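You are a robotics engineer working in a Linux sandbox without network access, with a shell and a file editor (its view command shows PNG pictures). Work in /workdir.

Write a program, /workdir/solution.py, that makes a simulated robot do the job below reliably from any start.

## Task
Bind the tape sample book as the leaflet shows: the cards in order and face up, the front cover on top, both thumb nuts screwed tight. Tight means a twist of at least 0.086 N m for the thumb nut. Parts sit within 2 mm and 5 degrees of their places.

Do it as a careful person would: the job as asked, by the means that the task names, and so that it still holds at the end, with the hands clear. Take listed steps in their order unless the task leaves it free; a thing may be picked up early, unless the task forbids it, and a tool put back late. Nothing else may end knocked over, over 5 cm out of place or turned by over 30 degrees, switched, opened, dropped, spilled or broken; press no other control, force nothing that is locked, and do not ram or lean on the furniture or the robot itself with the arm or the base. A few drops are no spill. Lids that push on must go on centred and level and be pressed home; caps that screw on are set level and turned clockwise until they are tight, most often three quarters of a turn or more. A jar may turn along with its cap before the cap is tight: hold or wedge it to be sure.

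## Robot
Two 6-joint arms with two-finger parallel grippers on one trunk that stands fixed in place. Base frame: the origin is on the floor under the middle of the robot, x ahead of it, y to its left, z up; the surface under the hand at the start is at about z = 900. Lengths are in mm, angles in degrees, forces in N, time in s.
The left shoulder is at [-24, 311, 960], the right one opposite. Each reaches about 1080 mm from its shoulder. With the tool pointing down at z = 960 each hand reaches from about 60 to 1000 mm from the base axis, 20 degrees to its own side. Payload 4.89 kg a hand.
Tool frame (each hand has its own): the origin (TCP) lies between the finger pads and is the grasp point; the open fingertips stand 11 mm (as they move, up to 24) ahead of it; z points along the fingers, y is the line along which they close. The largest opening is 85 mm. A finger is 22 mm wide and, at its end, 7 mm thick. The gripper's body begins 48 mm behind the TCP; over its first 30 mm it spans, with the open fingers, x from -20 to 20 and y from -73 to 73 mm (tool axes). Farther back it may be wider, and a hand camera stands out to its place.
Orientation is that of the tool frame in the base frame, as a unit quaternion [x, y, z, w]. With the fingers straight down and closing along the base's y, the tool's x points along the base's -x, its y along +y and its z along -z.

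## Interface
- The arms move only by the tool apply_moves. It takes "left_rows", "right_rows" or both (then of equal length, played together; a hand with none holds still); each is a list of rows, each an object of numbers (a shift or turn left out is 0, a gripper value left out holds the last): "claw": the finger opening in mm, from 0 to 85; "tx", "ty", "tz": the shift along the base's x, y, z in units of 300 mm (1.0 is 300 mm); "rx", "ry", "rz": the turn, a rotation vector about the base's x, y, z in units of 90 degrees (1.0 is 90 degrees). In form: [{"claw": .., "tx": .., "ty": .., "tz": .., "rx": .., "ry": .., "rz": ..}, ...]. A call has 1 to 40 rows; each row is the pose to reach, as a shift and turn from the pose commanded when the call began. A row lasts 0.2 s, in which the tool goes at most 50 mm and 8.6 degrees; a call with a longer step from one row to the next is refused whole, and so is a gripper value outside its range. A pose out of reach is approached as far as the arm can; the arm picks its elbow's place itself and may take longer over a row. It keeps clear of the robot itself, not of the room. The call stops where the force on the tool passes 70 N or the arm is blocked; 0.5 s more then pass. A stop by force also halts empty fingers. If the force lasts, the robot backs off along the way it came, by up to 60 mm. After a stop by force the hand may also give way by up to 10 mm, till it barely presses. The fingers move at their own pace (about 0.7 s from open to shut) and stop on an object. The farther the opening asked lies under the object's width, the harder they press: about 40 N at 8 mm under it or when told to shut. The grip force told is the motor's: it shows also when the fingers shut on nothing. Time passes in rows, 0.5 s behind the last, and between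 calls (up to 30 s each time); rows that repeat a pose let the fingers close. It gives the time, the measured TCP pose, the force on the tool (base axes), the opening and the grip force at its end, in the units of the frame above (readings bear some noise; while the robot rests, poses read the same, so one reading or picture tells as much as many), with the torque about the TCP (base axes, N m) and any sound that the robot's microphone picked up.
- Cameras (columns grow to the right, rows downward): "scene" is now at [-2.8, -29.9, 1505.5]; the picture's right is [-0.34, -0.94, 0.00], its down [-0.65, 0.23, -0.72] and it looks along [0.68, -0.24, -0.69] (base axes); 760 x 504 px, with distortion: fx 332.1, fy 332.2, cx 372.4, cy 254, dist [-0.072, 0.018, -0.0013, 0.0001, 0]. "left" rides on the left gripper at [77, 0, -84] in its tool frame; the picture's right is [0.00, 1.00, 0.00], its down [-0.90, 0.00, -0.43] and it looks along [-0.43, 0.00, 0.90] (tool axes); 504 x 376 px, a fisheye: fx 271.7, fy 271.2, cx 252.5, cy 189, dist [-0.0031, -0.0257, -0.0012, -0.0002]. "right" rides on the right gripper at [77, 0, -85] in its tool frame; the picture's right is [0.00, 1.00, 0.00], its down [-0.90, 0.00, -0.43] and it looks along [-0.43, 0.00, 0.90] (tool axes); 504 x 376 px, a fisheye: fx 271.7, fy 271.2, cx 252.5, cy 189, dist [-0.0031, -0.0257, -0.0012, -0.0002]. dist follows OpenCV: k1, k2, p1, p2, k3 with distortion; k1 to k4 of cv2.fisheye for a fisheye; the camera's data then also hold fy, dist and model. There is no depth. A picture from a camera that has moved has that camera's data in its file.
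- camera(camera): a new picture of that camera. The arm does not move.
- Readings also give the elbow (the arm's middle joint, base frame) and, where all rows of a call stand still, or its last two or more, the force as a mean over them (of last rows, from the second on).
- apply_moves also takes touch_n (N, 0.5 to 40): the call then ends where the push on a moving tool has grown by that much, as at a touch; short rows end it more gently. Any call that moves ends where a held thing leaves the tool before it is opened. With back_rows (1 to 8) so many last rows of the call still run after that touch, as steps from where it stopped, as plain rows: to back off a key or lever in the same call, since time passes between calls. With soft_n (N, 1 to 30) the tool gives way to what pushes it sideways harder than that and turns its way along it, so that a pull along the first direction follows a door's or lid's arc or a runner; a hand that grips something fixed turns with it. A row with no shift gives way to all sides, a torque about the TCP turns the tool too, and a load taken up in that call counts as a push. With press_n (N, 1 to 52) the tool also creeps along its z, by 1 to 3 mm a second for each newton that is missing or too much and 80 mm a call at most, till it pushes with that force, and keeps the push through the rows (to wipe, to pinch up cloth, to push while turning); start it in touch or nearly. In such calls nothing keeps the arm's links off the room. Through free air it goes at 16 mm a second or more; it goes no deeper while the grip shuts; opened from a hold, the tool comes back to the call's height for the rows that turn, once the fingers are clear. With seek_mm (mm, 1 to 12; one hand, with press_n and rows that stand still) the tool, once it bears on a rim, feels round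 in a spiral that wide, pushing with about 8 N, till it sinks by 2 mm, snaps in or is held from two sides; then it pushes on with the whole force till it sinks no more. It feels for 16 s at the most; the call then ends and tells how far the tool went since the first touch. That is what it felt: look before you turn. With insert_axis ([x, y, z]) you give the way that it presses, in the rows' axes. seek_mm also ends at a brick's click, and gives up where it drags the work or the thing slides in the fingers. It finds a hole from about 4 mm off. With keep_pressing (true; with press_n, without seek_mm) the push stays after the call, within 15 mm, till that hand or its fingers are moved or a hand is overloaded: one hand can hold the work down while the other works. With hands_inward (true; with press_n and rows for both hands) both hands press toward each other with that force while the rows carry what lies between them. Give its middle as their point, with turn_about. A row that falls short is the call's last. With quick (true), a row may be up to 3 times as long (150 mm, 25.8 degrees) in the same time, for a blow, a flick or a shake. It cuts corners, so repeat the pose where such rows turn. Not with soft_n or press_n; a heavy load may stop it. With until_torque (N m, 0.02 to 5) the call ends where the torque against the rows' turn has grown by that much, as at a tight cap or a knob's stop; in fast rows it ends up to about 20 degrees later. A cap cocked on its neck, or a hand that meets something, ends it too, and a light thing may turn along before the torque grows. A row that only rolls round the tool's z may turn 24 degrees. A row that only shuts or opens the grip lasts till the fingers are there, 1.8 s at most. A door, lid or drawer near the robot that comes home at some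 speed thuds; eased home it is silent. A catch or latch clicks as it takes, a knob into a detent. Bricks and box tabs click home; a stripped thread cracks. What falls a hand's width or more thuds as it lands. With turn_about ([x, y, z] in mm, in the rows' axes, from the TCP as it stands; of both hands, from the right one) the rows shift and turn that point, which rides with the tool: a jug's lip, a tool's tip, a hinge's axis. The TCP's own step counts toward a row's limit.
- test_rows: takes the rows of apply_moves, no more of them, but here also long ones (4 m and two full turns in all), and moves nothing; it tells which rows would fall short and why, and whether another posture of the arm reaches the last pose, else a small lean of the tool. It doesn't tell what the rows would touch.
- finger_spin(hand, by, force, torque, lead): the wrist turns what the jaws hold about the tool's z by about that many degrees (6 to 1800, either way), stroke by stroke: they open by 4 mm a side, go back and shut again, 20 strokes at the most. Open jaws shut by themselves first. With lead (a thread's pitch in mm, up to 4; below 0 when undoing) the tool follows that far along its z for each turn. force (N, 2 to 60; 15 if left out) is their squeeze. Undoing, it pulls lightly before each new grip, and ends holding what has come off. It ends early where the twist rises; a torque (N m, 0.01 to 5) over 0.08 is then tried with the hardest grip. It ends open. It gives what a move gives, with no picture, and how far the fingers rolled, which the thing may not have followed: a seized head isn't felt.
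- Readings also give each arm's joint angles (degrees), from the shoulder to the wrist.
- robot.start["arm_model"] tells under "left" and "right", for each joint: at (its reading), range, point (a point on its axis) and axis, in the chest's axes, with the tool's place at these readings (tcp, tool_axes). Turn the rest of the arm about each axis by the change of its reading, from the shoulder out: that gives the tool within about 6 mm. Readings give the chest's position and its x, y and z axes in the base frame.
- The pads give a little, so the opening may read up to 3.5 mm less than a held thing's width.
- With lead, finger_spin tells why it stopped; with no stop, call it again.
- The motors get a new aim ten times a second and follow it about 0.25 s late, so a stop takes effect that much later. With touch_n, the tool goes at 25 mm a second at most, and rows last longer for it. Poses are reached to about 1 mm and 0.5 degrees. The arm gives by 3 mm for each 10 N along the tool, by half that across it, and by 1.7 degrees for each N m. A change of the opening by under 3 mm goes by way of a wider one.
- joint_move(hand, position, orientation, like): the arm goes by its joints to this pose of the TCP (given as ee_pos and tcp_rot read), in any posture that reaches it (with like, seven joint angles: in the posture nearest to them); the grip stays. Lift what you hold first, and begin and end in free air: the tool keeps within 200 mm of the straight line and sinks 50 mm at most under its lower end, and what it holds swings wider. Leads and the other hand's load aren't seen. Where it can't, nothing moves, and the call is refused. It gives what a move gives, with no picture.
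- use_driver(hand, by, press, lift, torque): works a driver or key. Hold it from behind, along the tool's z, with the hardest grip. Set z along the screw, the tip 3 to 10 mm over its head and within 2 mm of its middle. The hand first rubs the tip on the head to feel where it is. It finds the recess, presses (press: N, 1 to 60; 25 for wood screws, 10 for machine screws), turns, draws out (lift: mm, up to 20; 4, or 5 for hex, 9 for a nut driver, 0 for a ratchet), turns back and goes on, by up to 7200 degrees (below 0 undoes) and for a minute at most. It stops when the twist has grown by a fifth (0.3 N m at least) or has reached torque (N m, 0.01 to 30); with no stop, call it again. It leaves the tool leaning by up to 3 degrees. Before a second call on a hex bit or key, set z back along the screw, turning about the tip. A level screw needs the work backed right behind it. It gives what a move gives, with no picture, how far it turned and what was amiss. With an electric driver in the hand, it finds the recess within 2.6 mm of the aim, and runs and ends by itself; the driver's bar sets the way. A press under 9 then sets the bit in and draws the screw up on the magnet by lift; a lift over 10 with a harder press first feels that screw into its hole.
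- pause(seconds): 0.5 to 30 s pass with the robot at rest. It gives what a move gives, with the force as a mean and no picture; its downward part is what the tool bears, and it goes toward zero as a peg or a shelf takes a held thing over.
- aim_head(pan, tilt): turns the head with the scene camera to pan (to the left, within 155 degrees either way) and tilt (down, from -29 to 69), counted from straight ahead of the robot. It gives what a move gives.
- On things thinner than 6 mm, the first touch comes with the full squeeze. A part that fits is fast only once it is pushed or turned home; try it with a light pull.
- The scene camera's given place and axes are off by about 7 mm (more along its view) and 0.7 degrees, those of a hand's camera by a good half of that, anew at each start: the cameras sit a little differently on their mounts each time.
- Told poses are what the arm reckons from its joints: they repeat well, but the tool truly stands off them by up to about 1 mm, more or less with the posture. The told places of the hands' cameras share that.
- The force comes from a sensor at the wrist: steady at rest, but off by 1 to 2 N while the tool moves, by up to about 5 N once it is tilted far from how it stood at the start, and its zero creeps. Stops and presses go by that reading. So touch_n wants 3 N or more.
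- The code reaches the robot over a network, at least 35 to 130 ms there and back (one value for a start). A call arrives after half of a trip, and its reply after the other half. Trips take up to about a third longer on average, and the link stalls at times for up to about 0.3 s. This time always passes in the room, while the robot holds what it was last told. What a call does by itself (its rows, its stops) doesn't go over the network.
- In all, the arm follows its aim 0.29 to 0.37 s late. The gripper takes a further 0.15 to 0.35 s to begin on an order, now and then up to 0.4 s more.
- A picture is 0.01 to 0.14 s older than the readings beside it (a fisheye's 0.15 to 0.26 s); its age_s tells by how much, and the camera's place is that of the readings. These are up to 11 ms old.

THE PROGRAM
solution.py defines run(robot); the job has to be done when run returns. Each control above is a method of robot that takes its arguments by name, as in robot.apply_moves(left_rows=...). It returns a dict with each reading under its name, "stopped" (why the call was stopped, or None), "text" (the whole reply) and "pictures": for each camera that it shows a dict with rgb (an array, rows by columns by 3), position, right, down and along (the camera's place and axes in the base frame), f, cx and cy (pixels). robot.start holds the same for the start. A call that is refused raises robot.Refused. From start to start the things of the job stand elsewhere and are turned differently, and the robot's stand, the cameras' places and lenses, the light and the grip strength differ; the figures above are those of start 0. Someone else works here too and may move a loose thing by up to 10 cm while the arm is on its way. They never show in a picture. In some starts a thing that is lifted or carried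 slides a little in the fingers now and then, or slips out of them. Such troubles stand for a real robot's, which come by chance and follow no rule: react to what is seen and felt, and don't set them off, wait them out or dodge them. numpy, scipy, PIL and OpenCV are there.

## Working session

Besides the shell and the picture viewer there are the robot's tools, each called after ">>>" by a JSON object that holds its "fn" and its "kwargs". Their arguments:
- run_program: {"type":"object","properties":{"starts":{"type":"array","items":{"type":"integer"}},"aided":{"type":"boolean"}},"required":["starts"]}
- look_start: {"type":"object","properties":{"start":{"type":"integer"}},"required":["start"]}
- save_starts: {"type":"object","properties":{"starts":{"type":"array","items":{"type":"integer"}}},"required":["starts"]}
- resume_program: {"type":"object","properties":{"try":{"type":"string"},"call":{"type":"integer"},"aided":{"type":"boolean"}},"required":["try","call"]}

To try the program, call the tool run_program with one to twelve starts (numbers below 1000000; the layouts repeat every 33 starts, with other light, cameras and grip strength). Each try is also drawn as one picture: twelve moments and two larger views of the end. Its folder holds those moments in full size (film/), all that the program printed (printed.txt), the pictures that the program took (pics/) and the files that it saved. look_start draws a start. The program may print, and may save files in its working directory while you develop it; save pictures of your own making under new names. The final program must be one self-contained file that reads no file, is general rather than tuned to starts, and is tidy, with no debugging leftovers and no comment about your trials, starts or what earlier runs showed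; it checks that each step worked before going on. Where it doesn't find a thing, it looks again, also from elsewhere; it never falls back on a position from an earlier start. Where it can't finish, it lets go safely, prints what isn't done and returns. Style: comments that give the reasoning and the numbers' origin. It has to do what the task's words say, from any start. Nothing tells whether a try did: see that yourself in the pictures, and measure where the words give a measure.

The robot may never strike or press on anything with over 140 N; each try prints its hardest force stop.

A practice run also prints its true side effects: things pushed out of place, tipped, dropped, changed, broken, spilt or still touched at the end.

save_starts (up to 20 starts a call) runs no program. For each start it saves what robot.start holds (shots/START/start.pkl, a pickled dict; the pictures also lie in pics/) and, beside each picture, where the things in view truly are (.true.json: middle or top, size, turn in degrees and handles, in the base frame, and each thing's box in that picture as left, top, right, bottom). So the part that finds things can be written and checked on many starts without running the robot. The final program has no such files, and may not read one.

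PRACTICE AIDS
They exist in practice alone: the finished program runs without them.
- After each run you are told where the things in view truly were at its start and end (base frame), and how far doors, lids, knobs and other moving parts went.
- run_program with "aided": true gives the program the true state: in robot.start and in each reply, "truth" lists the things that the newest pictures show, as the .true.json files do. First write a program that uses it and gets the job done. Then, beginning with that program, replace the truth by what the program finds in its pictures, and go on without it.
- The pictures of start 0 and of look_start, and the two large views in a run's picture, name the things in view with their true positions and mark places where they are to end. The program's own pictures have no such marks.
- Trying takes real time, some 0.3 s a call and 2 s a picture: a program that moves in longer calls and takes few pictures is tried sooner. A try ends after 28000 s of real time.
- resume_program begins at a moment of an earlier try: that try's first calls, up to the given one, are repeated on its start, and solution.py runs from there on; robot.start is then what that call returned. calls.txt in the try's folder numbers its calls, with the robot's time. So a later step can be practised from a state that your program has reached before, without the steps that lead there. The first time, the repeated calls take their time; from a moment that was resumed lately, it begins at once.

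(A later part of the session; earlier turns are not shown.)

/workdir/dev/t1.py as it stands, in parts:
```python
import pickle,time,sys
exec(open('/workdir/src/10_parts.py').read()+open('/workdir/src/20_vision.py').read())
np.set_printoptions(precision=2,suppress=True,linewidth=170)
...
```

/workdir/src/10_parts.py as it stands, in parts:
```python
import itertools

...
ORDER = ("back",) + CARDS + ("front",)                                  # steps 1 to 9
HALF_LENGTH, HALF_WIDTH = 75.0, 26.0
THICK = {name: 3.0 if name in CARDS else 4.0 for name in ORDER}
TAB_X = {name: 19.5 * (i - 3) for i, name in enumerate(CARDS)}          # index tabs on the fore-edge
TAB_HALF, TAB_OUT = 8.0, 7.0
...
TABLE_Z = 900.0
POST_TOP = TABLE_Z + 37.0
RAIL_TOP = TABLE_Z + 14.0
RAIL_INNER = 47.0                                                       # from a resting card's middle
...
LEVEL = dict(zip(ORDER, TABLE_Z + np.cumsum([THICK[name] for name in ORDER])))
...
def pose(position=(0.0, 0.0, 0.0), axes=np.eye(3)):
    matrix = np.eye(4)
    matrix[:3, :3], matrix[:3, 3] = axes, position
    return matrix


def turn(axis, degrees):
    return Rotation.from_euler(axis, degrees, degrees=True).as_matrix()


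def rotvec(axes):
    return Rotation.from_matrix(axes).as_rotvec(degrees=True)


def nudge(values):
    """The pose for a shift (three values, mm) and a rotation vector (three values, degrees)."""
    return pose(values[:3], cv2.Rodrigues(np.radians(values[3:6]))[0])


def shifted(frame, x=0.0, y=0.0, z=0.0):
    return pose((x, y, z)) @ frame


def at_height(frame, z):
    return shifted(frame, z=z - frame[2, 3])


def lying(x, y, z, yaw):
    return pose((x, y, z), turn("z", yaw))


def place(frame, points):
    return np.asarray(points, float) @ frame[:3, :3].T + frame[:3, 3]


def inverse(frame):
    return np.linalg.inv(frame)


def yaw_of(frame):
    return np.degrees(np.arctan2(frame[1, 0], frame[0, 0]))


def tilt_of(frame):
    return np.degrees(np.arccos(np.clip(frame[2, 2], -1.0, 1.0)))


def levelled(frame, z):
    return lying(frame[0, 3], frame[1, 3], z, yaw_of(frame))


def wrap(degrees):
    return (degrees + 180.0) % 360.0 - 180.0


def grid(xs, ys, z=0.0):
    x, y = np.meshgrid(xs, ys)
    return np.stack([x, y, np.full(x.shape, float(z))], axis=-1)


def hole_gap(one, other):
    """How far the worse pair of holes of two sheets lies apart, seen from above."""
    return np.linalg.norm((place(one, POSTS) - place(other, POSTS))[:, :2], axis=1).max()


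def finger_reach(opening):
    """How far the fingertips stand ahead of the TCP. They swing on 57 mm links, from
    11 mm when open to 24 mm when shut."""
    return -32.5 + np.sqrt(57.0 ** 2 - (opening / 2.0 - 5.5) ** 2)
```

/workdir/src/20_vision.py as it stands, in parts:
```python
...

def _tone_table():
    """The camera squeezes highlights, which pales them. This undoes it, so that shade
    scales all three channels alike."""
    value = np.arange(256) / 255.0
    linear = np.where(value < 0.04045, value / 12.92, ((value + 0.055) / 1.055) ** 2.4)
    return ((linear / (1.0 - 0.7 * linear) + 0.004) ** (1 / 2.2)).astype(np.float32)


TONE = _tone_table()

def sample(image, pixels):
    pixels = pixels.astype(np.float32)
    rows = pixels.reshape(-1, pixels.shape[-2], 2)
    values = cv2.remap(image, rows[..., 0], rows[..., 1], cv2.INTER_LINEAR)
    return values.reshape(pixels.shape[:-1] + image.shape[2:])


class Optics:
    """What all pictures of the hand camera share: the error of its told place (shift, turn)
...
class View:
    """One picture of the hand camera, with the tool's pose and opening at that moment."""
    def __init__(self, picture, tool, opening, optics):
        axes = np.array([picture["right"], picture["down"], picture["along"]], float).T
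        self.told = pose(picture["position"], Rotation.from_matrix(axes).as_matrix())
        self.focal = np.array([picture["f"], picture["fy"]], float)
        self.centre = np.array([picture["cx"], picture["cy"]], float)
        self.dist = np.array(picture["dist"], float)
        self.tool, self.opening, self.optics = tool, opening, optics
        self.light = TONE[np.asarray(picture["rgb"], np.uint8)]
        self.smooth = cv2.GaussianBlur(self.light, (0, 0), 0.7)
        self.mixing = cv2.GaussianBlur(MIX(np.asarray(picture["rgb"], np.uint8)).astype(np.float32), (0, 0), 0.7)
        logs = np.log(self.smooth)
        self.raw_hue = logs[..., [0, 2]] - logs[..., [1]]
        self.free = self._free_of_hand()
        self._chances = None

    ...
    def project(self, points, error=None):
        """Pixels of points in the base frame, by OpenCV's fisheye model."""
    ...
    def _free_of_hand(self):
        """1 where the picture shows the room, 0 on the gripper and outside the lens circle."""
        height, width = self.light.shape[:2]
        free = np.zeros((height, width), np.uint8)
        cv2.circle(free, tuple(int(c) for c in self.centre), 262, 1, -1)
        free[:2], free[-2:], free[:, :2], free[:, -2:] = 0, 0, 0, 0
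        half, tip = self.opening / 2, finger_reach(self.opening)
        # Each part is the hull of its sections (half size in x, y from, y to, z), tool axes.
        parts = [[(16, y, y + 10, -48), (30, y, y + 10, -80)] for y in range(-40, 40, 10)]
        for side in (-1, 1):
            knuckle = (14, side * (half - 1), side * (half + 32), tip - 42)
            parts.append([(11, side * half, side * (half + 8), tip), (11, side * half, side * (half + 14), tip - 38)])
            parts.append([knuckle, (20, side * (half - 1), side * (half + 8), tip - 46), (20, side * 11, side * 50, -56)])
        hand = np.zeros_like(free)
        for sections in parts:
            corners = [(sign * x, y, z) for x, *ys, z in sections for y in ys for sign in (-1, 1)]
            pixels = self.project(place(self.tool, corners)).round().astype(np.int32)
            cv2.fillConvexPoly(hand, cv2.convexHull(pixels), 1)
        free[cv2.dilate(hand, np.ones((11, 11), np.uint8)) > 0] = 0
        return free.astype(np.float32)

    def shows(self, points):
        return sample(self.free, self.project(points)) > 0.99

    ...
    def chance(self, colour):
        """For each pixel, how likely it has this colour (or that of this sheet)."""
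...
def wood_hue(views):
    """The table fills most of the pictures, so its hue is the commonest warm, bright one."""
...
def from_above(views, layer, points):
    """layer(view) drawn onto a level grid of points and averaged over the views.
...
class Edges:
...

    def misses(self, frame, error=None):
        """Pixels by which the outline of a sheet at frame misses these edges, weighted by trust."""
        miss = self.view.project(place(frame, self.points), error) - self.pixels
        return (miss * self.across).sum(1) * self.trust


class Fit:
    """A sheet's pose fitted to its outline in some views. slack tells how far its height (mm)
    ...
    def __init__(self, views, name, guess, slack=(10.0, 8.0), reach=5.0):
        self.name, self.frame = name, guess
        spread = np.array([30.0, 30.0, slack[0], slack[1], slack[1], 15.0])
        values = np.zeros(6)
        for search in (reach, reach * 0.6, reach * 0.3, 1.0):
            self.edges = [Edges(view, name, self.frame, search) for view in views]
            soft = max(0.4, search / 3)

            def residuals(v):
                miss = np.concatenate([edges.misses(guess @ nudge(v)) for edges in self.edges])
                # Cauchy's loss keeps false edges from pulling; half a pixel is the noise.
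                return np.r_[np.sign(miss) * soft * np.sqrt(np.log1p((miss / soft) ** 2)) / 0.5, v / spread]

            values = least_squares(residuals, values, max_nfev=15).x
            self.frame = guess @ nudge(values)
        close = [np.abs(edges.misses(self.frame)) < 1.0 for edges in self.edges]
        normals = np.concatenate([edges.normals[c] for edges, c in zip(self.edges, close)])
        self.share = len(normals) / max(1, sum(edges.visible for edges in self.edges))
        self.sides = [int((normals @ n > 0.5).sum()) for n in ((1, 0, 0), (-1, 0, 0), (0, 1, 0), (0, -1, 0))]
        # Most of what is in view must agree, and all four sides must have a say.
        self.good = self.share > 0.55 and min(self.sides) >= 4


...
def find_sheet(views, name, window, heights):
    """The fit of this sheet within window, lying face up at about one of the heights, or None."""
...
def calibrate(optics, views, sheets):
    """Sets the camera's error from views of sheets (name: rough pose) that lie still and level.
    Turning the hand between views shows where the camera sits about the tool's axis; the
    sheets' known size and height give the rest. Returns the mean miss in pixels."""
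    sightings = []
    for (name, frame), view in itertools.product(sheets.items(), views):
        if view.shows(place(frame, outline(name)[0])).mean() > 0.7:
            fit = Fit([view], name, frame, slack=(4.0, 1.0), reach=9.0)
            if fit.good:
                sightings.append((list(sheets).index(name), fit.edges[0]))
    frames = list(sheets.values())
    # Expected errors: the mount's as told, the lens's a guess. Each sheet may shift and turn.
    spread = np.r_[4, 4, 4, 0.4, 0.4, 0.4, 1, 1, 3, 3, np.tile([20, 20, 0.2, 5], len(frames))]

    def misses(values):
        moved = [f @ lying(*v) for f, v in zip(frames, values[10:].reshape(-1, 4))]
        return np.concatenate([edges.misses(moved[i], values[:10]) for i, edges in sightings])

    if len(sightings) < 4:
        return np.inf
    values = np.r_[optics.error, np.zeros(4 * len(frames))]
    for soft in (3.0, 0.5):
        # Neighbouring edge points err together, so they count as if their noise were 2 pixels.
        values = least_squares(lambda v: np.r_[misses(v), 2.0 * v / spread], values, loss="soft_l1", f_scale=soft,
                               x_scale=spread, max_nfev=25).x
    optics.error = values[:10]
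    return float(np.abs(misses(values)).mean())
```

```bash
cd /workdir; python3 - <<'E'
s=open('src/20_vision.py').read()
a=s.index('def _tone_table');b=s.index('def sample')
s=s[:a]+'''def tone_table(strength):
    """The camera squeezes highlights, which pales them; this table undoes that."""
    value = np.arange(256) / 255.0
    linear = np.where(value < 0.04045, value / 12.92, ((value + 0.055) / 1.055) ** 2.4)
    return ((linear / (1.0 - strength * linear) + 0.004) ** (1 / 2.2)).astype(np.float32)


# At 0.7 shade scales all channels alike; at 0.4 the blur of an edge is even on both sides.
HUE_TONE, EDGE_TONE = tone_table(0.7), tone_table(0.4)


'''+s[b:]
a=s.index('        self.light = TONE');b=s.index('        logs = np.log')
s=s[:a]+'''        rgb = np.asarray(picture["rgb"], np.uint8)
        self.smooth, self.mixing = (cv2.GaussianBlur(tone[rgb], (0, 0), 0.7) for tone in (HUE_TONE, EDGE_TONE))
'''+s[b:]
s=s.replace("self.light.shape[:2]","self.smooth.shape[:2]")
s=s.replace('''    def shows(self, points):''','''    def without(self, rim):
        """This view, less what the points of rim enclose (a thing in the hand)."""
        hidden = np.zeros(self.free.shape, np.uint8)
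        cv2.fillConvexPoly(hidden, cv2.convexHull(self.project(rim).round().astype(np.int32)), 1)
        other = copy.copy(self)
        other.free = self.free * (cv2.dilate(hidden, np.ones((9, 9), np.uint8)) == 0)
        return other

    def shows(self, points):''')
s=s.replace('''    def misses(self, frame, error=None):
        """Pixels by which the outline of a sheet at frame misses these edges, weighted by trust."""
        miss = self.view.project(place(frame, self.points), error) - self.pixels
        return (miss * self.across).sum(1) * self.trust
''','''    def misses(self, frame, swell, error=None):
        """Pixels by which the outline of a sheet at frame misses these edges, weighted by
        trust. Blur makes a sheet look larger or smaller all round, by swell pixels."""
        miss = self.view.project(place(frame, self.points), error) - self.pixels
        return ((miss * self.across).sum(1) + swell) * self.trust
''')
s=s.replace('''slack[1], 15.0])
        values = np.zeros(6)''','''slack[1], 15.0, 0.15])
        values = np.zeros(7)''')
s=s.replace("edges.misses(guess @ nudge(v)) for","edges.misses(guess @ nudge(v), v[6]) for")
s=s.replace("edges.misses(self.frame))","edges.misses(self.frame, values[6]))")
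s=s.replace('''[4, 4, 4, 0.4, 0.4, 0.4, 1, 1, 3, 3, np.tile([20, 20, 0.2, 5], len(frames))]''','''[4, 4, 4, 0.4, 0.4, 0.4, 0.4, 0.2, 1, 1, np.tile([20, 20, 0.2, 5, 0.5], len(frames))]''')
s=s.replace('''        moved = [f @ lying(*v) for f, v in zip(frames, values[10:].reshape(-1, 4))]
        return np.concatenate([edges.misses(moved[i], values[:10]) for i, edges in sightings])''','''        moved = [(f @ lying(*v[:4]), v[4]) for f, v in zip(frames, values[10:].reshape(-1, 5))]
        return np.concatenate([edges.misses(*moved[i], values[:10]) for i, edges in sightings])''')
s=s.replace("np.zeros(4 * len(frames))","np.zeros(5 * len(frames))")
s+='''def find_leaflet(views, window):
    """The line (y, x from, x to) on which the leaflet stands to the right of the parts, or None.
    Its white lower margin is the first long run of paper met from the left."""
    step = 4.0
    xs, ys = np.arange(window[0], window[1], step), np.arange(window[3], window[2] - 150, -step)
    paper, _ = from_above(views, lambda view: view.chance("grey"), grid(xs, ys, TABLE_Z))
    # It may stand a few degrees askew, so look through a band 24 mm deep.
    paper = cv2.dilate((paper > 0.6).astype(np.uint8), np.ones((6, 5), np.uint8), anchor=(2, 0))
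    for y, row in zip(ys, paper):
        runs = np.flatnonzero(np.diff(np.r_[0, row, 0])).reshape(-1, 2)
        for first, last in runs:
            if (last - first) * step > 350:
                return y - 12.0, xs[first], xs[last - 1]
    return None


'''
open('src/20_vision.py','w').write(s)
s=open('src/10_parts.py').read().replace("import itertools","import copy\nimport itertools");open('src/10_parts.py','w').write(s)
E
cat > src/30_arm.py <<'E'
# --------------------------------------------------------------------------
# The right arm, which does all the work
# --------------------------------------------------------------------------
DOWN = np.diag([-1.0, 1.0, -1.0])      # fingers down, camera on the robot's side
# From robot.start["arm_model"]: the base joint's place, the wrist's offset to the left of the
# arm's plane, upper arm plus forearm, and the two wrist links.
ARM_BASE = np.array([60.0, -420.0, 960.0])
WRIST_OFFSET, ARM_LENGTH, WRIST_LINK, TOOL_LENGTH = 134.0, 817.0, 100.0, 242.0
ROLL_LIMIT = 175.0
# The shoulder's housing hangs level with the table top. With the base joint turned right by
# 30 degrees it meets the edge of a table that stands as near as the robot's stand allows.
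BASE_LIMIT = -28.0
# The fingertips travel at this height: over the posts with their nuts, and no higher.
TRAVEL_Z = POST_TOP + 14.0


class Trouble(Exception):
    """A step did not work; the message says which."""


def posture(tool):
    """For a tool pose: the base joint, the roll joint, the distance from the shoulder to the
    end of the forearm, and that end's place."""
    wrist = tool[:3, 3] - TOOL_LENGTH * tool[:3, 2]
    dx, dy = wrist[:2] - ARM_BASE[:2]
    base = np.arctan2(dy, dx) - np.arcsin(min(1.0, WRIST_OFFSET / np.hypot(dx, dy)))
    left = np.array([-np.sin(base), np.cos(base), 0.0])
    link = np.cross(left, tool[:3, 2])
    link /= np.linalg.norm(link)
    forearm = wrist + WRIST_LINK * link - WRIST_OFFSET * left
    roll = np.arctan2(np.cross(link, tool[:3, 0]) @ tool[:3, 2], link @ tool[:3, 0])
    return np.degrees(base), np.degrees(roll), np.linalg.norm(forearm - ARM_BASE), forearm


def way(start, goal, step=40.0, swing=7.5):
    """Poses from start to goal, at most step mm and swing degrees apart, easing in and out.
    The roll goes the way that the wrist's stops allow, which may be the long one."""
    cross = np.cross(start[:3, 2], goal[:3, 2])
    lean = cross * np.arcsin(min(1.0, np.linalg.norm(cross))) / (np.linalg.norm(cross) + 1e-12)
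    roll = yaw_of((cv2.Rodrigues(lean)[0] @ start[:3, :3]).T @ goal[:3, :3])
    (base0, roll0, *_), (base1, roll1, *_) = posture(start), posture(goal)
    by_joints = (roll1 - base1) - (roll0 - base0)
    roll = by_joints + wrap(roll - by_joints)
    shift = goal[:3, 3] - start[:3, 3]
    count = max(np.linalg.norm(shift) / step, np.hypot(np.degrees(np.linalg.norm(lean)), roll) / swing)
    strides = np.ones(max(1, int(np.ceil(count))))
    if len(strides) > 1:
        strides = np.r_[0.5, strides[1:], 0.5]
    return [pose(start[:3, 3] + t * shift, cv2.Rodrigues(t * lean)[0] @ start[:3, :3] @ turn("z", t * roll))
            for t in np.cumsum(strides) / strides.sum()]


class Hand:
    """The right hand: where it is, where it may go, and its moves."""

    def __init__(self, robot):
        self.robot, self.optics = robot, Optics()
        self.leaflet = None
        self._note(robot.start)

    def _note(self, reply):
        self.reply = reply
        self.tool = pose(reply["right_ee_pos"], Rotation.from_quat(reply["right_tcp_rot"]).as_matrix())
        self.opening = reply["right_grip_width"]
        return reply

    def look(self):
        picture = self.robot.camera(camera="right")["pictures"]["right"]
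        return View(picture, self.tool, self.opening, self.optics)

    def can_be(self, tool, spare=1.0):
        """Whether the arm reaches tool clear of its limits, the table's edge and the leaflet.
        Plans ask for more to spare than the moves that carry them out."""
        base, roll, stretch, forearm = posture(tool)
        if base < BASE_LIMIT - 1 + spare or abs(roll) > ROLL_LIMIT - 1 - 2 * spare or stretch > ARM_LENGTH - 4 - 6 * spare:
            return False
        if self.leaflet is None:
            return True
        # Balls around the camera, knuckles, gripper body, wrist and the forearm's end, against
        # the leaflet's face, which leans back by 36 degrees.
        balls = place(tool, [(77, 0, -85), (0, 55, -35), (0, -55, -35), (0, 0, -100), (0, 0, -TOOL_LENGTH)])
        balls, radii = np.vstack([balls, forearm]), np.array([28.0, 20.0, 20.0, 45.0, 55.0, 70.0])
        y, x_from, x_to = self.leaflet
        before = 0.81 * (balls[:, 1] - y) + 0.59 * (balls[:, 2] - TABLE_Z)
        beside = np.maximum(0, np.maximum(x_from - balls[:, 0], balls[:, 0] - x_to))
        return bool((np.hypot(np.maximum(before, 0), beside) > radii + 3 * spare).all())

    def play(self, frames, claw=None, **options):
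        """Runs through these tool poses. Returns why it stopped early, or None."""
        start = self.tool
        # 20 rows turn by 150 degrees at most, so no rotation vector wraps round.
        for first in range(0, len(frames), 20):
            rows = []
            for frame in frames[first:first + 20]:
                values = np.r_[(frame[:3, 3] - start[:3, 3]) / 300, rotvec(frame[:3, :3] @ start[:3, :3].T) / 90]
                rows.append(dict(zip(("tx", "ty", "tz", "rx", "ry", "rz"), values.tolist())))
                if claw is not None:
                    rows[-1]["claw"] = float(claw)
            stopped = self._note(self.robot.apply_moves(right_rows=rows, **options))["stopped"]
            if stopped:
                return stopped
            start = frame
        return None

    def move(self, goal, claw=None, step=40.0, swing=7.5, rest=1, **options):
        """A straight move. It rests at the end, since pictures are a quarter of a second old."""
        return self.play(way(self.tool, goal, step, swing) + [goal] * rest, claw, **options)

    def rise(self, by, step=15.0, **options):
        return self.move(shifted(self.tool, z=by), step=step, rest=0, **options)

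    def set_claw(self, opening):
        self.play([self.tool] * 2, opening)

    def tip_z(self, tool=None):
        """The height of the fingers' lowest corner; half a finger's width is 11 mm."""
        tool = self.tool if tool is None else tool
        return (tool[2, 3] + finger_reach(self.opening) * tool[2, 2]
                - 11.0 * abs(tool[2, 0]) - (self.opening / 2 + 7.0) * abs(tool[2, 1]))

    def travel(self, goal, claw=None, step=40.0):
        """Up to the travel height, across, and down to goal. A large turn is made well to the
        left of the leaflet, and as far left as the shoulder needs."""
        def raised(tool):
            return shifted(tool, z=max(0.0, TRAVEL_Z - self.tip_z(tool)))

        start, end = raised(self.tool), raised(goal)
        routes = [[start, end]] if np.linalg.norm(rotvec(start[:3, :3].T @ end[:3, :3])) < 25 else []
        height = max(start[2, 3], end[2, 3]) + 5
        for near, left in itertools.product((end, start), (0.0, 60.0, 120.0, 180.0)):
            y = near[1, 3] if self.leaflet is None else max(near[1, 3], self.leaflet[0] + 110.0)
            hub = (np.clip(near[0, 3], 450.0, 750.0), y + left, height)
            routes.append([start, pose(hub, start[:3, :3]), pose(hub, end[:3, :3]), end])
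        for route in routes:
            stops = [self.tool] + route + [goal]
            legs = [way(a, b, step) for a, b in zip(stops, stops[1:]) if not np.allclose(a, b, atol=1e-6)]
            frames = [frame for leg in legs for frame in leg + leg[-1:]] + [goal]
            rolls = [posture(frame)[1] for frame in [self.tool] + frames]
            if all(self.can_be(frame, spare=0.0) for frame in frames) and np.abs(np.diff(rolls)).max() < 90:
                return self.play(frames, claw)
        raise Trouble("no clear way for the arm")

    def park_left_arm(self):
        """The left hand starts over the work; it moves to its own side, keeping its height."""
        x, y, _ = self.robot.start["left_ee_pos"]
        shift = np.array([350.0 - x, 330.0 - y])
        count = int(np.linalg.norm(shift) / 40) + 1
        rows = [{"tx": float(tx), "ty": float(ty)} for tx, ty in np.outer(np.arange(1, count + 1) / count, shift / 300)]
        self._note(self.robot.apply_moves(left_rows=rows))


# --------------------------------------------------------------------------
# Grips on a sheet: the fingers take it by its long edges.
# --------------------------------------------------------------------------
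class Grip:
    """flip tells at which end the camera is, pitch (degrees) how the hand leans along the sheet,
    along (mm) where the pads hold it, depth (mm) how far they reach below its top face."""

    def __init__(self, name, flip, pitch, along, depth):
        self.pitch, self.along, self.depth = pitch, along, depth
        axes = turn("y", pitch) @ turn("z", 0 if flip else 180) @ DOWN
        # A leaning pad crosses the sheet's edge with one corner; lower is that corner's side.
        lower, slope, sunk = np.sign(pitch) or 1.0, np.tan(np.radians(abs(pitch))), depth - THICK[name] / 2
        behind = min(sunk / (slope + 1e-9), 22.0 * np.cos(np.radians(pitch)))
        self.half = (behind + sunk * slope) / 2
        corner = np.array([along + lower * (self.half - sunk * slope), 0.0, -depth])
        # The pad must clear the index tab or bear squarely on it.
        from_tab = abs(along - TAB_X.get(name, 999))
        self.on_tab = from_tab <= max(self.half - 5.0, 3.0)
        self.sound = self.on_tab or from_tab >= TAB_HALF + self.half + 3.0
        self.width = 2 * HALF_WIDTH + TAB_OUT * self.on_tab
        corner[1] = -TAB_OUT / 2 * self.on_tab
        tip = corner - lower * 11.0 * turn("y", pitch)[:, 0]
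        self.tool = pose(tip - finger_reach(self.width - 2) * axes[:, 2], axes)      # in the sheet's frame
        self.cost = abs(pitch) + abs(along) / 3 + 3 * self.on_tab + 2 * flip


def grips(name, frame):
    """All sound grips on a sheet that lies at frame, the plainest first."""
    found = []
    for flip, pitch, along in itertools.product((0, 1), np.arange(-36.0, 37.0, 3.0), np.arange(-30.0, 31.0, 3.0)):
        room = place(frame, (along, 0, 0))[2] - HALF_WIDTH * abs(frame[2, 1]) - TABLE_Z - 0.5
        grip = Grip(name, flip, pitch, along, min(THICK[name] + 3.0 + abs(pitch) / 12, max(room, 2.5)))
        if grip.sound and abs(along) + grip.half + 5.0 < RAIL_INNER and grip.half > 5.0:
            found.append(grip)
    return sorted(found, key=lambda grip: grip.cost)


E
cat > src/50_job.py <<'E'
# --------------------------------------------------------------------------
# The job
# --------------------------------------------------------------------------
# The part of the table that the right arm can work on (x from, x to, y from, y to).
WORK_AREA = (220.0, 1060.0, -640.0, -20.0)
# The sheets travel with their top face at this height, the fingertips 6 to 10 mm under it.
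CARRY_Z = TRAVEL_Z + 10.0


class Binder:
    def __init__(self, robot):
        self.hand = Hand(robot)
        self.loose = {}            # where each unbound sheet was last seen
        self.top = "back"          # the book's uppermost sheet ...
        self.book = None           # ... and its pose

    # ---- looking ---------------------------------------------------------
    def survey(self, y=-300.0):
        """Four pictures along the table from 315 mm above it; each covers about 280 mm."""
        hand, views = self.hand, []
        for x, lean in ((360, 0), (520, 0), (680, 0), (820, -10)):
            hand.travel(pose((x, y, 1130), turn("y", lean) @ DOWN), claw=85)
            views.append(hand.look())
        return views

    def prepare(self):
        hand = self.hand
        hand.park_left_arm()
        hand.move(at_height(hand.tool, max(hand.tool[2, 3], 1200.0)))
        hand.move(pose((420, -300, 1200), DOWN))
        views = self.survey()
        hand.optics.wood = wood_hue(views)
        hand.leaflet = find_leaflet(views, WORK_AREA)
        for name in ORDER:
            z = LEVEL["back"] if name == "back" else RAIL_TOP + THICK[name]
            fit = find_sheet(views, name, WORK_AREA, [z])
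            self.loose[name] = levelled(fit.frame, z)
        x, y = self.loose["back"][:2, 3]
        for yaw in (0, -90, 90):
            hand.travel(pose((x, y, 1020), turn("z", yaw) @ DOWN))
            views.append(hand.look())
        print("cal", calibrate(hand.optics, views, self.loose), hand.optics.error.round(2), hand.leaflet)
        for name in ORDER:
            self.loose[name] = levelled(Fit(views, name, self.loose[name], slack=(0.5, 0.3), reach=7).frame, self.loose[name][2, 3])
        self.book = self.loose.pop("back")

    def choose_grip(self, name, frame, goal):
        for grip in grips(name, frame):
            needed = [frame, at_height(frame, CARRY_Z), goal, at_height(goal, CARRY_Z)]
            if all(self.hand.can_be(f @ grip.tool) for f in needed):
                return grip
        return None

    def bind(self, name):
        hand = self.hand
        grip = self.choose_grip(name, self.loose[name], self.book)
        hand.travel(at_height(self.book, LEVEL[self.top] + 20) @ grip.tool, claw=85)
        fit = Fit([hand.look()], self.top, self.book, slack=(2, 1))
        print(name, "grip", grip.pitch, grip.along, grip.on_tab, "book", show(fit))
        self.book = levelled(fit.frame, LEVEL[self.top])
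        hand.travel(at_height(self.loose[name], CARRY_Z) @ grip.tool, claw=85)
        fit = Fit([hand.look()], name, self.loose[name], slack=(2, 1))
        print("  card", show(fit))
        frame = levelled(fit.frame, self.loose[name][2, 3])
        hand.move(shifted(frame @ grip.tool, z=15), claw=grip.width + 16)
        print("  down", hand.move(frame @ grip.tool, step=3, touch_n=4))
        hand.set_claw(grip.width - 8)
        print("  width", hand.opening, hand.reply["right_finger_force"], hand.reply["right_ft_force"])
        held = inverse(hand.tool) @ frame
        print("  carry", hand.travel(at_height(self.book, CARRY_Z) @ inverse(held), step=30))
        goal = at_height(self.book, POST_TOP + THICK[name] + 4)
        for i in range(4):
            fit = Fit([hand.look()], name, hand.tool @ held, slack=(3, 3), reach=4)
            held = inverse(hand.tool) @ fit.frame
            print("  held", show(fit), "gap %.2f" % hole_gap(fit.frame, goal), held[:3, 3].round(2))
            if i and hole_gap(fit.frame, goal) < 0.3:
                break
            hand.move(goal @ inverse(held), step=8)
        print("  in", hand.move(shifted(hand.tool, z=-9), step=1, touch_n=3, rest=0), hand.reply["right_ft_force"], hand.tip_z())
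        print("  on", hand.move(shifted(hand.tool, z=LEVEL[self.top] + 1.2 - hand.tip_z()), step=2.5, touch_n=3, rest=0),
              hand.reply["right_ft_force"], hand.tip_z())
        hand.set_claw(grip.width + 14)
        self.top, self.book = name, at_height(self.book, LEVEL[name])


def show(fit):
    return "%s yaw %.2f tilt %.2f share %.2f %s" % (fit.frame[:3, 3].round(2), yaw_of(fit.frame), tilt_of(fit.frame), fit.share, fit.sides)


def run(robot):
    job = Binder(robot)
    job.prepare()
    for name in ORDER[1:]:
        job.bind(name)
    job.hand.travel(at_height(job.book, 960) @ Grip("front", 0, 0, 0, 6).tool, claw=85)
    job.hand.look()
E
cat src/*.py > solution.py; python3 -c "import solution"
```

```text
(no output)
```

>>> {"fn": "run_program", "kwargs": {"starts": [0]}}

```text
start 0: the program ran to its end; ended at 234 s after 158 calls; force stops 0; side effects: none; picture: runs/008_start0/film.png
truly, at the start (base frame, mm): back cover middle [640.0, -270.0, 918.0], turned 180.0 degrees; red swatch card middle [472.0, -224.0, 915.0], turned 179.0 degrees; orange swatch card middle [813.0, -302.0, 915.0], turned 168.0 degrees; yellow swatch card middle [468.0, -400.0, 915.0], turned 179.0 degrees; green swatch card middle [850.0, -130.0, 915.0], turned 168.0 degrees; blue swatch card middle [474.0, -136.0, 915.0], turned 179.0 degrees; purple swatch card middle [794.0, -388.0, 915.0], turned 168.0 degrees; pink swatch card middle [470.0, -312.0, 915.0], turned 179.0 degrees; front cover middle [831.0, -219.0, 916.0], turned 168.0 degrees; thumb nut middle [598.0, -206.0, 906.0], turned 157.0 degrees; thumb nut middle [676.0, -137.0, 906.0], turned 100.0 degrees; sample book leaflet middle [638.0, -548.0, 1033.0], turned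 -180.0 degrees; card rest middle [471.0, -269.0, 907.0], turned 179.0 degrees; card rest middle [822.0, -259.0, 907.0], turned 168.0 degrees; top drawer middle [550.0, -275.0, 779.0], slid to 0.0 (shut 0.0, open 475.0)
truly, at the end (base frame, mm): back cover middle [640.0, -270.0, 918.0], turned 179.0 degrees; red swatch card middle [641.0, -267.0, 905.0], turned 179.0 degrees; orange swatch card middle [640.0, -267.0, 908.0], turned 179.0 degrees; yellow swatch card middle [640.0, -267.0, 911.0], turned 179.0 degrees; green swatch card middle [640.0, -267.0, 914.0], turned 179.0 degrees; blue swatch card middle [640.0, -266.0, 917.0], turned 179.0 degrees; purple swatch card middle [640.0, -267.0, 920.0], turned 179.0 degrees; pink swatch card middle [640.0, -267.0, 923.0], turned 179.0 degrees; front cover middle [640.0, -270.0, 926.0], turned 180.0 degrees; thumb nut middle [621.0, -110.0, 906.0], turned 150.0 degrees; thumb nut middle [676.0, -137.0, 906.0], turned 100.0 degrees; card rest middle [471.0, -269.0, 907.0], turned 179.0 degrees; card rest middle [822.0, -259.0, 907.0], turned 168.0 degrees; top drawer middle [550.0, -275.0, 779.0], slid to 0.0 (shut 0.0, open 475.0); sample book leaflet middle [638.0, -548.0, 1033.0], turned -180.0 degrees; second drawer middle [550.0, -275.0, 635.0], slid to 0.0 (shut 0.0, open 475.0)
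truly, parts that move: top drawer slides from 0 (shut) to 475 (open) mm: 0 at the start, 0 to 0 on the way, 0 at the end; second drawer slides from 0 (shut) to 475 (open) mm: 0 at the start, 0 to 0 on the way, 0 at the end
.3] 928.4226458402359
  on None [-0.1, -0.3, -0.1] 917.0226458402358
purple grip 0.0 0.0 False book [ 639.94 -268.79  920.14] yaw 179.18 tilt 0.23 share 0.98 [22, 20, 47, 39]
  card [ 793.53 -390.11  917.83] yaw 167.78 tilt 0.12 share 1.00 [22, 22, 47, 40]
  down None
  width 52.1 31.6 [0.0, -0.2, 0.1]
  carry None
  held [ 640.87 -267.08  962.29] yaw 179.27 tilt 0.50 share 0.97 [20, 0, 33, 21] gap 2.02 [-0.82  1.61 14.3 ]
  held [ 639.71 -269.15  944.17] yaw 179.31 tilt 0.64 share 1.05 [22, 0, 32, 23] gap 0.51 [-0.5   1.5  14.14]
  held [ 640.18 -268.53  944.1 ] yaw 179.27 tilt 0.64 share 0.97 [20, 0, 30, 21] gap 0.43 [-0.61  1.43 14.13]
  held [ 639.98 -269.29  944.39] yaw 179.27 tilt 0.30 share 1.01 [22, 0, 30, 21] gap 0.58 [-0.77  1.5  13.87]
  in stopped in row 6 (right hand): the force on the tool changed by as much as was asked; the commanded pose now lies on the row's line, as far along as the tool got [0.3, -0.3, -0.2] 933.1866947017577
  on stopped in row 6 (right hand): the force on the tool changed by as much as was asked; the commanded pose now lies on the row's line, as far along as the tool got [0.3, 0.0, -0.5] 925.1866947017577
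pink grip 0.0 0.0 False book [ 640.17 -269.67  922.7 ] yaw 179.15 tilt 0.50 share 1.00 [22, 22, 47, 40]
  card [ 469.58 -314.45  917.73] yaw 178.64 tilt 0.17 share 1.00 [22, 22, 47, 39]
  down None
  width 52.1 31.5 [0.1, -0.5, -0.4]
  carry None
  held [ 639.74 -267.98  961.59] yaw 179.74 tilt 0.17 share 1.00 [22, 0, 31, 21] gap 2.22 [ 0.57  1.49 14.61]
  held [ 640.4  -269.43  944.43] yaw 179.21 tilt 0.24 share 1.00 [22, 0, 31, 20] gap 0.39 [ 0.49  1.54 14.27]
  held [ 640.07 -270.53  943.92] yaw 179.29 tilt 0.34 share 1.00 [22, 0, 30, 20] gap 0.98 [ 0.51  1.25 14.57]
  held [ 640.43 -269.24  943.8 ] yaw 178.73 tilt 0.79 share 0.99 [22, 0, 31, 20] gap 0.81 [ 0.33  1.71 14.7 ]
  in None [0.1, -0.2, -0.8] 927.9805098351233
  on None [-0.4, -0.3, -0.4] 923.4805098351233
front grip 0.0 0.0 False book [ 640.28 -269.3   925.71] yaw 179.51 tilt 0.09 share 1.00 [22, 22, 47, 39]
  card [ 830.84 -218.03  919.29] yaw 167.78 tilt 0.34 share 0.94 [22, 22, 47, 39]
  down None
  width 52.1 31.4 [-0.2, 0.1, 0.0]
  carry None
  held [ 640.02 -267.54  962.78] yaw 179.11 tilt 0.72 share 0.99 [21, 0, 31, 24] gap 2.15 [-0.04  1.72 12.52]
  held [ 640.47 -269.32  944.57] yaw 179.64 tilt 0.17 share 0.97 [22, 0, 31, 22] gap 0.27 [-0.06  1.48 12.72]
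  in None [-0.6, 0.1, -0.2] 927.3817124814914
  on None [-0.3, 0.0, 0.1] 926.2817124814914
```

```bash
cd /workdir && ls && wc -l src/*.py && cat src/10_parts.py
```

```text
dev
lay.py
pics
runs
shots
solution.py
src
start0
  103 src/10_parts.py
  381 src/20_vision.py
  188 src/30_arm.py
   96 src/50_job.py
  768 total
import copy
import itertools

import cv2
import numpy as np
from scipy.optimize import least_squares
from scipy.spatial.transform import Rotation

# --------------------------------------------------------------------------
# The parts. Sizes (mm) are measured in rectified pictures of the hand camera.
# A sheet (card or cover) has its frame in the middle of its top face: x along
# it, y towards the spine (the edge with the holes), z up.
# --------------------------------------------------------------------------
CARDS = ("red", "orange", "yellow", "green", "blue", "purple", "pink")  # leaflet, steps 2 to 8
ORDER = ("back",) + CARDS + ("front",)                                  # steps 1 to 9
HALF_LENGTH, HALF_WIDTH = 75.0, 26.0
THICK = {name: 3.0 if name in CARDS else 4.0 for name in ORDER}
TAB_X = {name: 19.5 * (i - 3) for i, name in enumerate(CARDS)}          # index tabs on the fore-edge
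TAB_HALF, TAB_OUT = 8.0, 7.0
POSTS = np.array([[-50.0, 17.0, 0.0], [50.0, 17.0, 0.0]])               # the holes lie there too
TABLE_Z = 900.0
POST_TOP = TABLE_Z + 37.0
RAIL_TOP = TABLE_Z + 14.0
RAIL_INNER = 47.0                                                       # from a resting card's middle
NUT_RADIUS, NUT_HEIGHT = 9.0, 12.0
# Height of each sheet's top face in the finished book.
LEVEL = dict(zip(ORDER, TABLE_Z + np.cumsum([THICK[name] for name in ORDER])))


# --------------------------------------------------------------------------
# Poses are 4 x 4 matrices in the base frame.
# --------------------------------------------------------------------------
def pose(position=(0.0, 0.0, 0.0), axes=np.eye(3)):
    matrix = np.eye(4)
    matrix[:3, :3], matrix[:3, 3] = axes, position
    return matrix


def turn(axis, degrees):
    return Rotation.from_euler(axis, degrees, degrees=True).as_matrix()


def rotvec(axes):
    return Rotation.from_matrix(axes).as_rotvec(degrees=True)


def nudge(values):
    """The pose for a shift (three values, mm) and a rotation vector (three values, degrees)."""
    return pose(values[:3], cv2.Rodrigues(np.radians(values[3:6]))[0])


def shifted(frame, x=0.0, y=0.0, z=0.0):
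    return pose((x, y, z)) @ frame


def at_height(frame, z):
    return shifted(frame, z=z - frame[2, 3])


def lying(x, y, z, yaw):
    return pose((x, y, z), turn("z", yaw))


def place(frame, points):
    return np.asarray(points, float) @ frame[:3, :3].T + frame[:3, 3]


def inverse(frame):
    return np.linalg.inv(frame)


def yaw_of(frame):
    return np.degrees(np.arctan2(frame[1, 0], frame[0, 0]))


def tilt_of(frame):
    return np.degrees(np.arccos(np.clip(frame[2, 2], -1.0, 1.0)))


def levelled(frame, z):
    return lying(frame[0, 3], frame[1, 3], z, yaw_of(frame))


def wrap(degrees):
    return (degrees + 180.0) % 360.0 - 180.0


def grid(xs, ys, z=0.0):
    x, y = np.meshgrid(xs, ys)
    return np.stack([x, y, np.full(x.shape, float(z))], axis=-1)


def hole_gap(one, other):
    """How far the worse pair of holes of two sheets lies apart, seen from above."""
    return np.linalg.norm((place(one, POSTS) - place(other, POSTS))[:, :2], axis=1).max()


def finger_reach(opening):
    """How far the fingertips stand ahead of the TCP. They swing on 57 mm links, from
    11 mm when open to 24 mm when shut."""
    return -32.5 + np.sqrt(57.0 ** 2 - (opening / 2.0 - 5.5) ** 2)
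```

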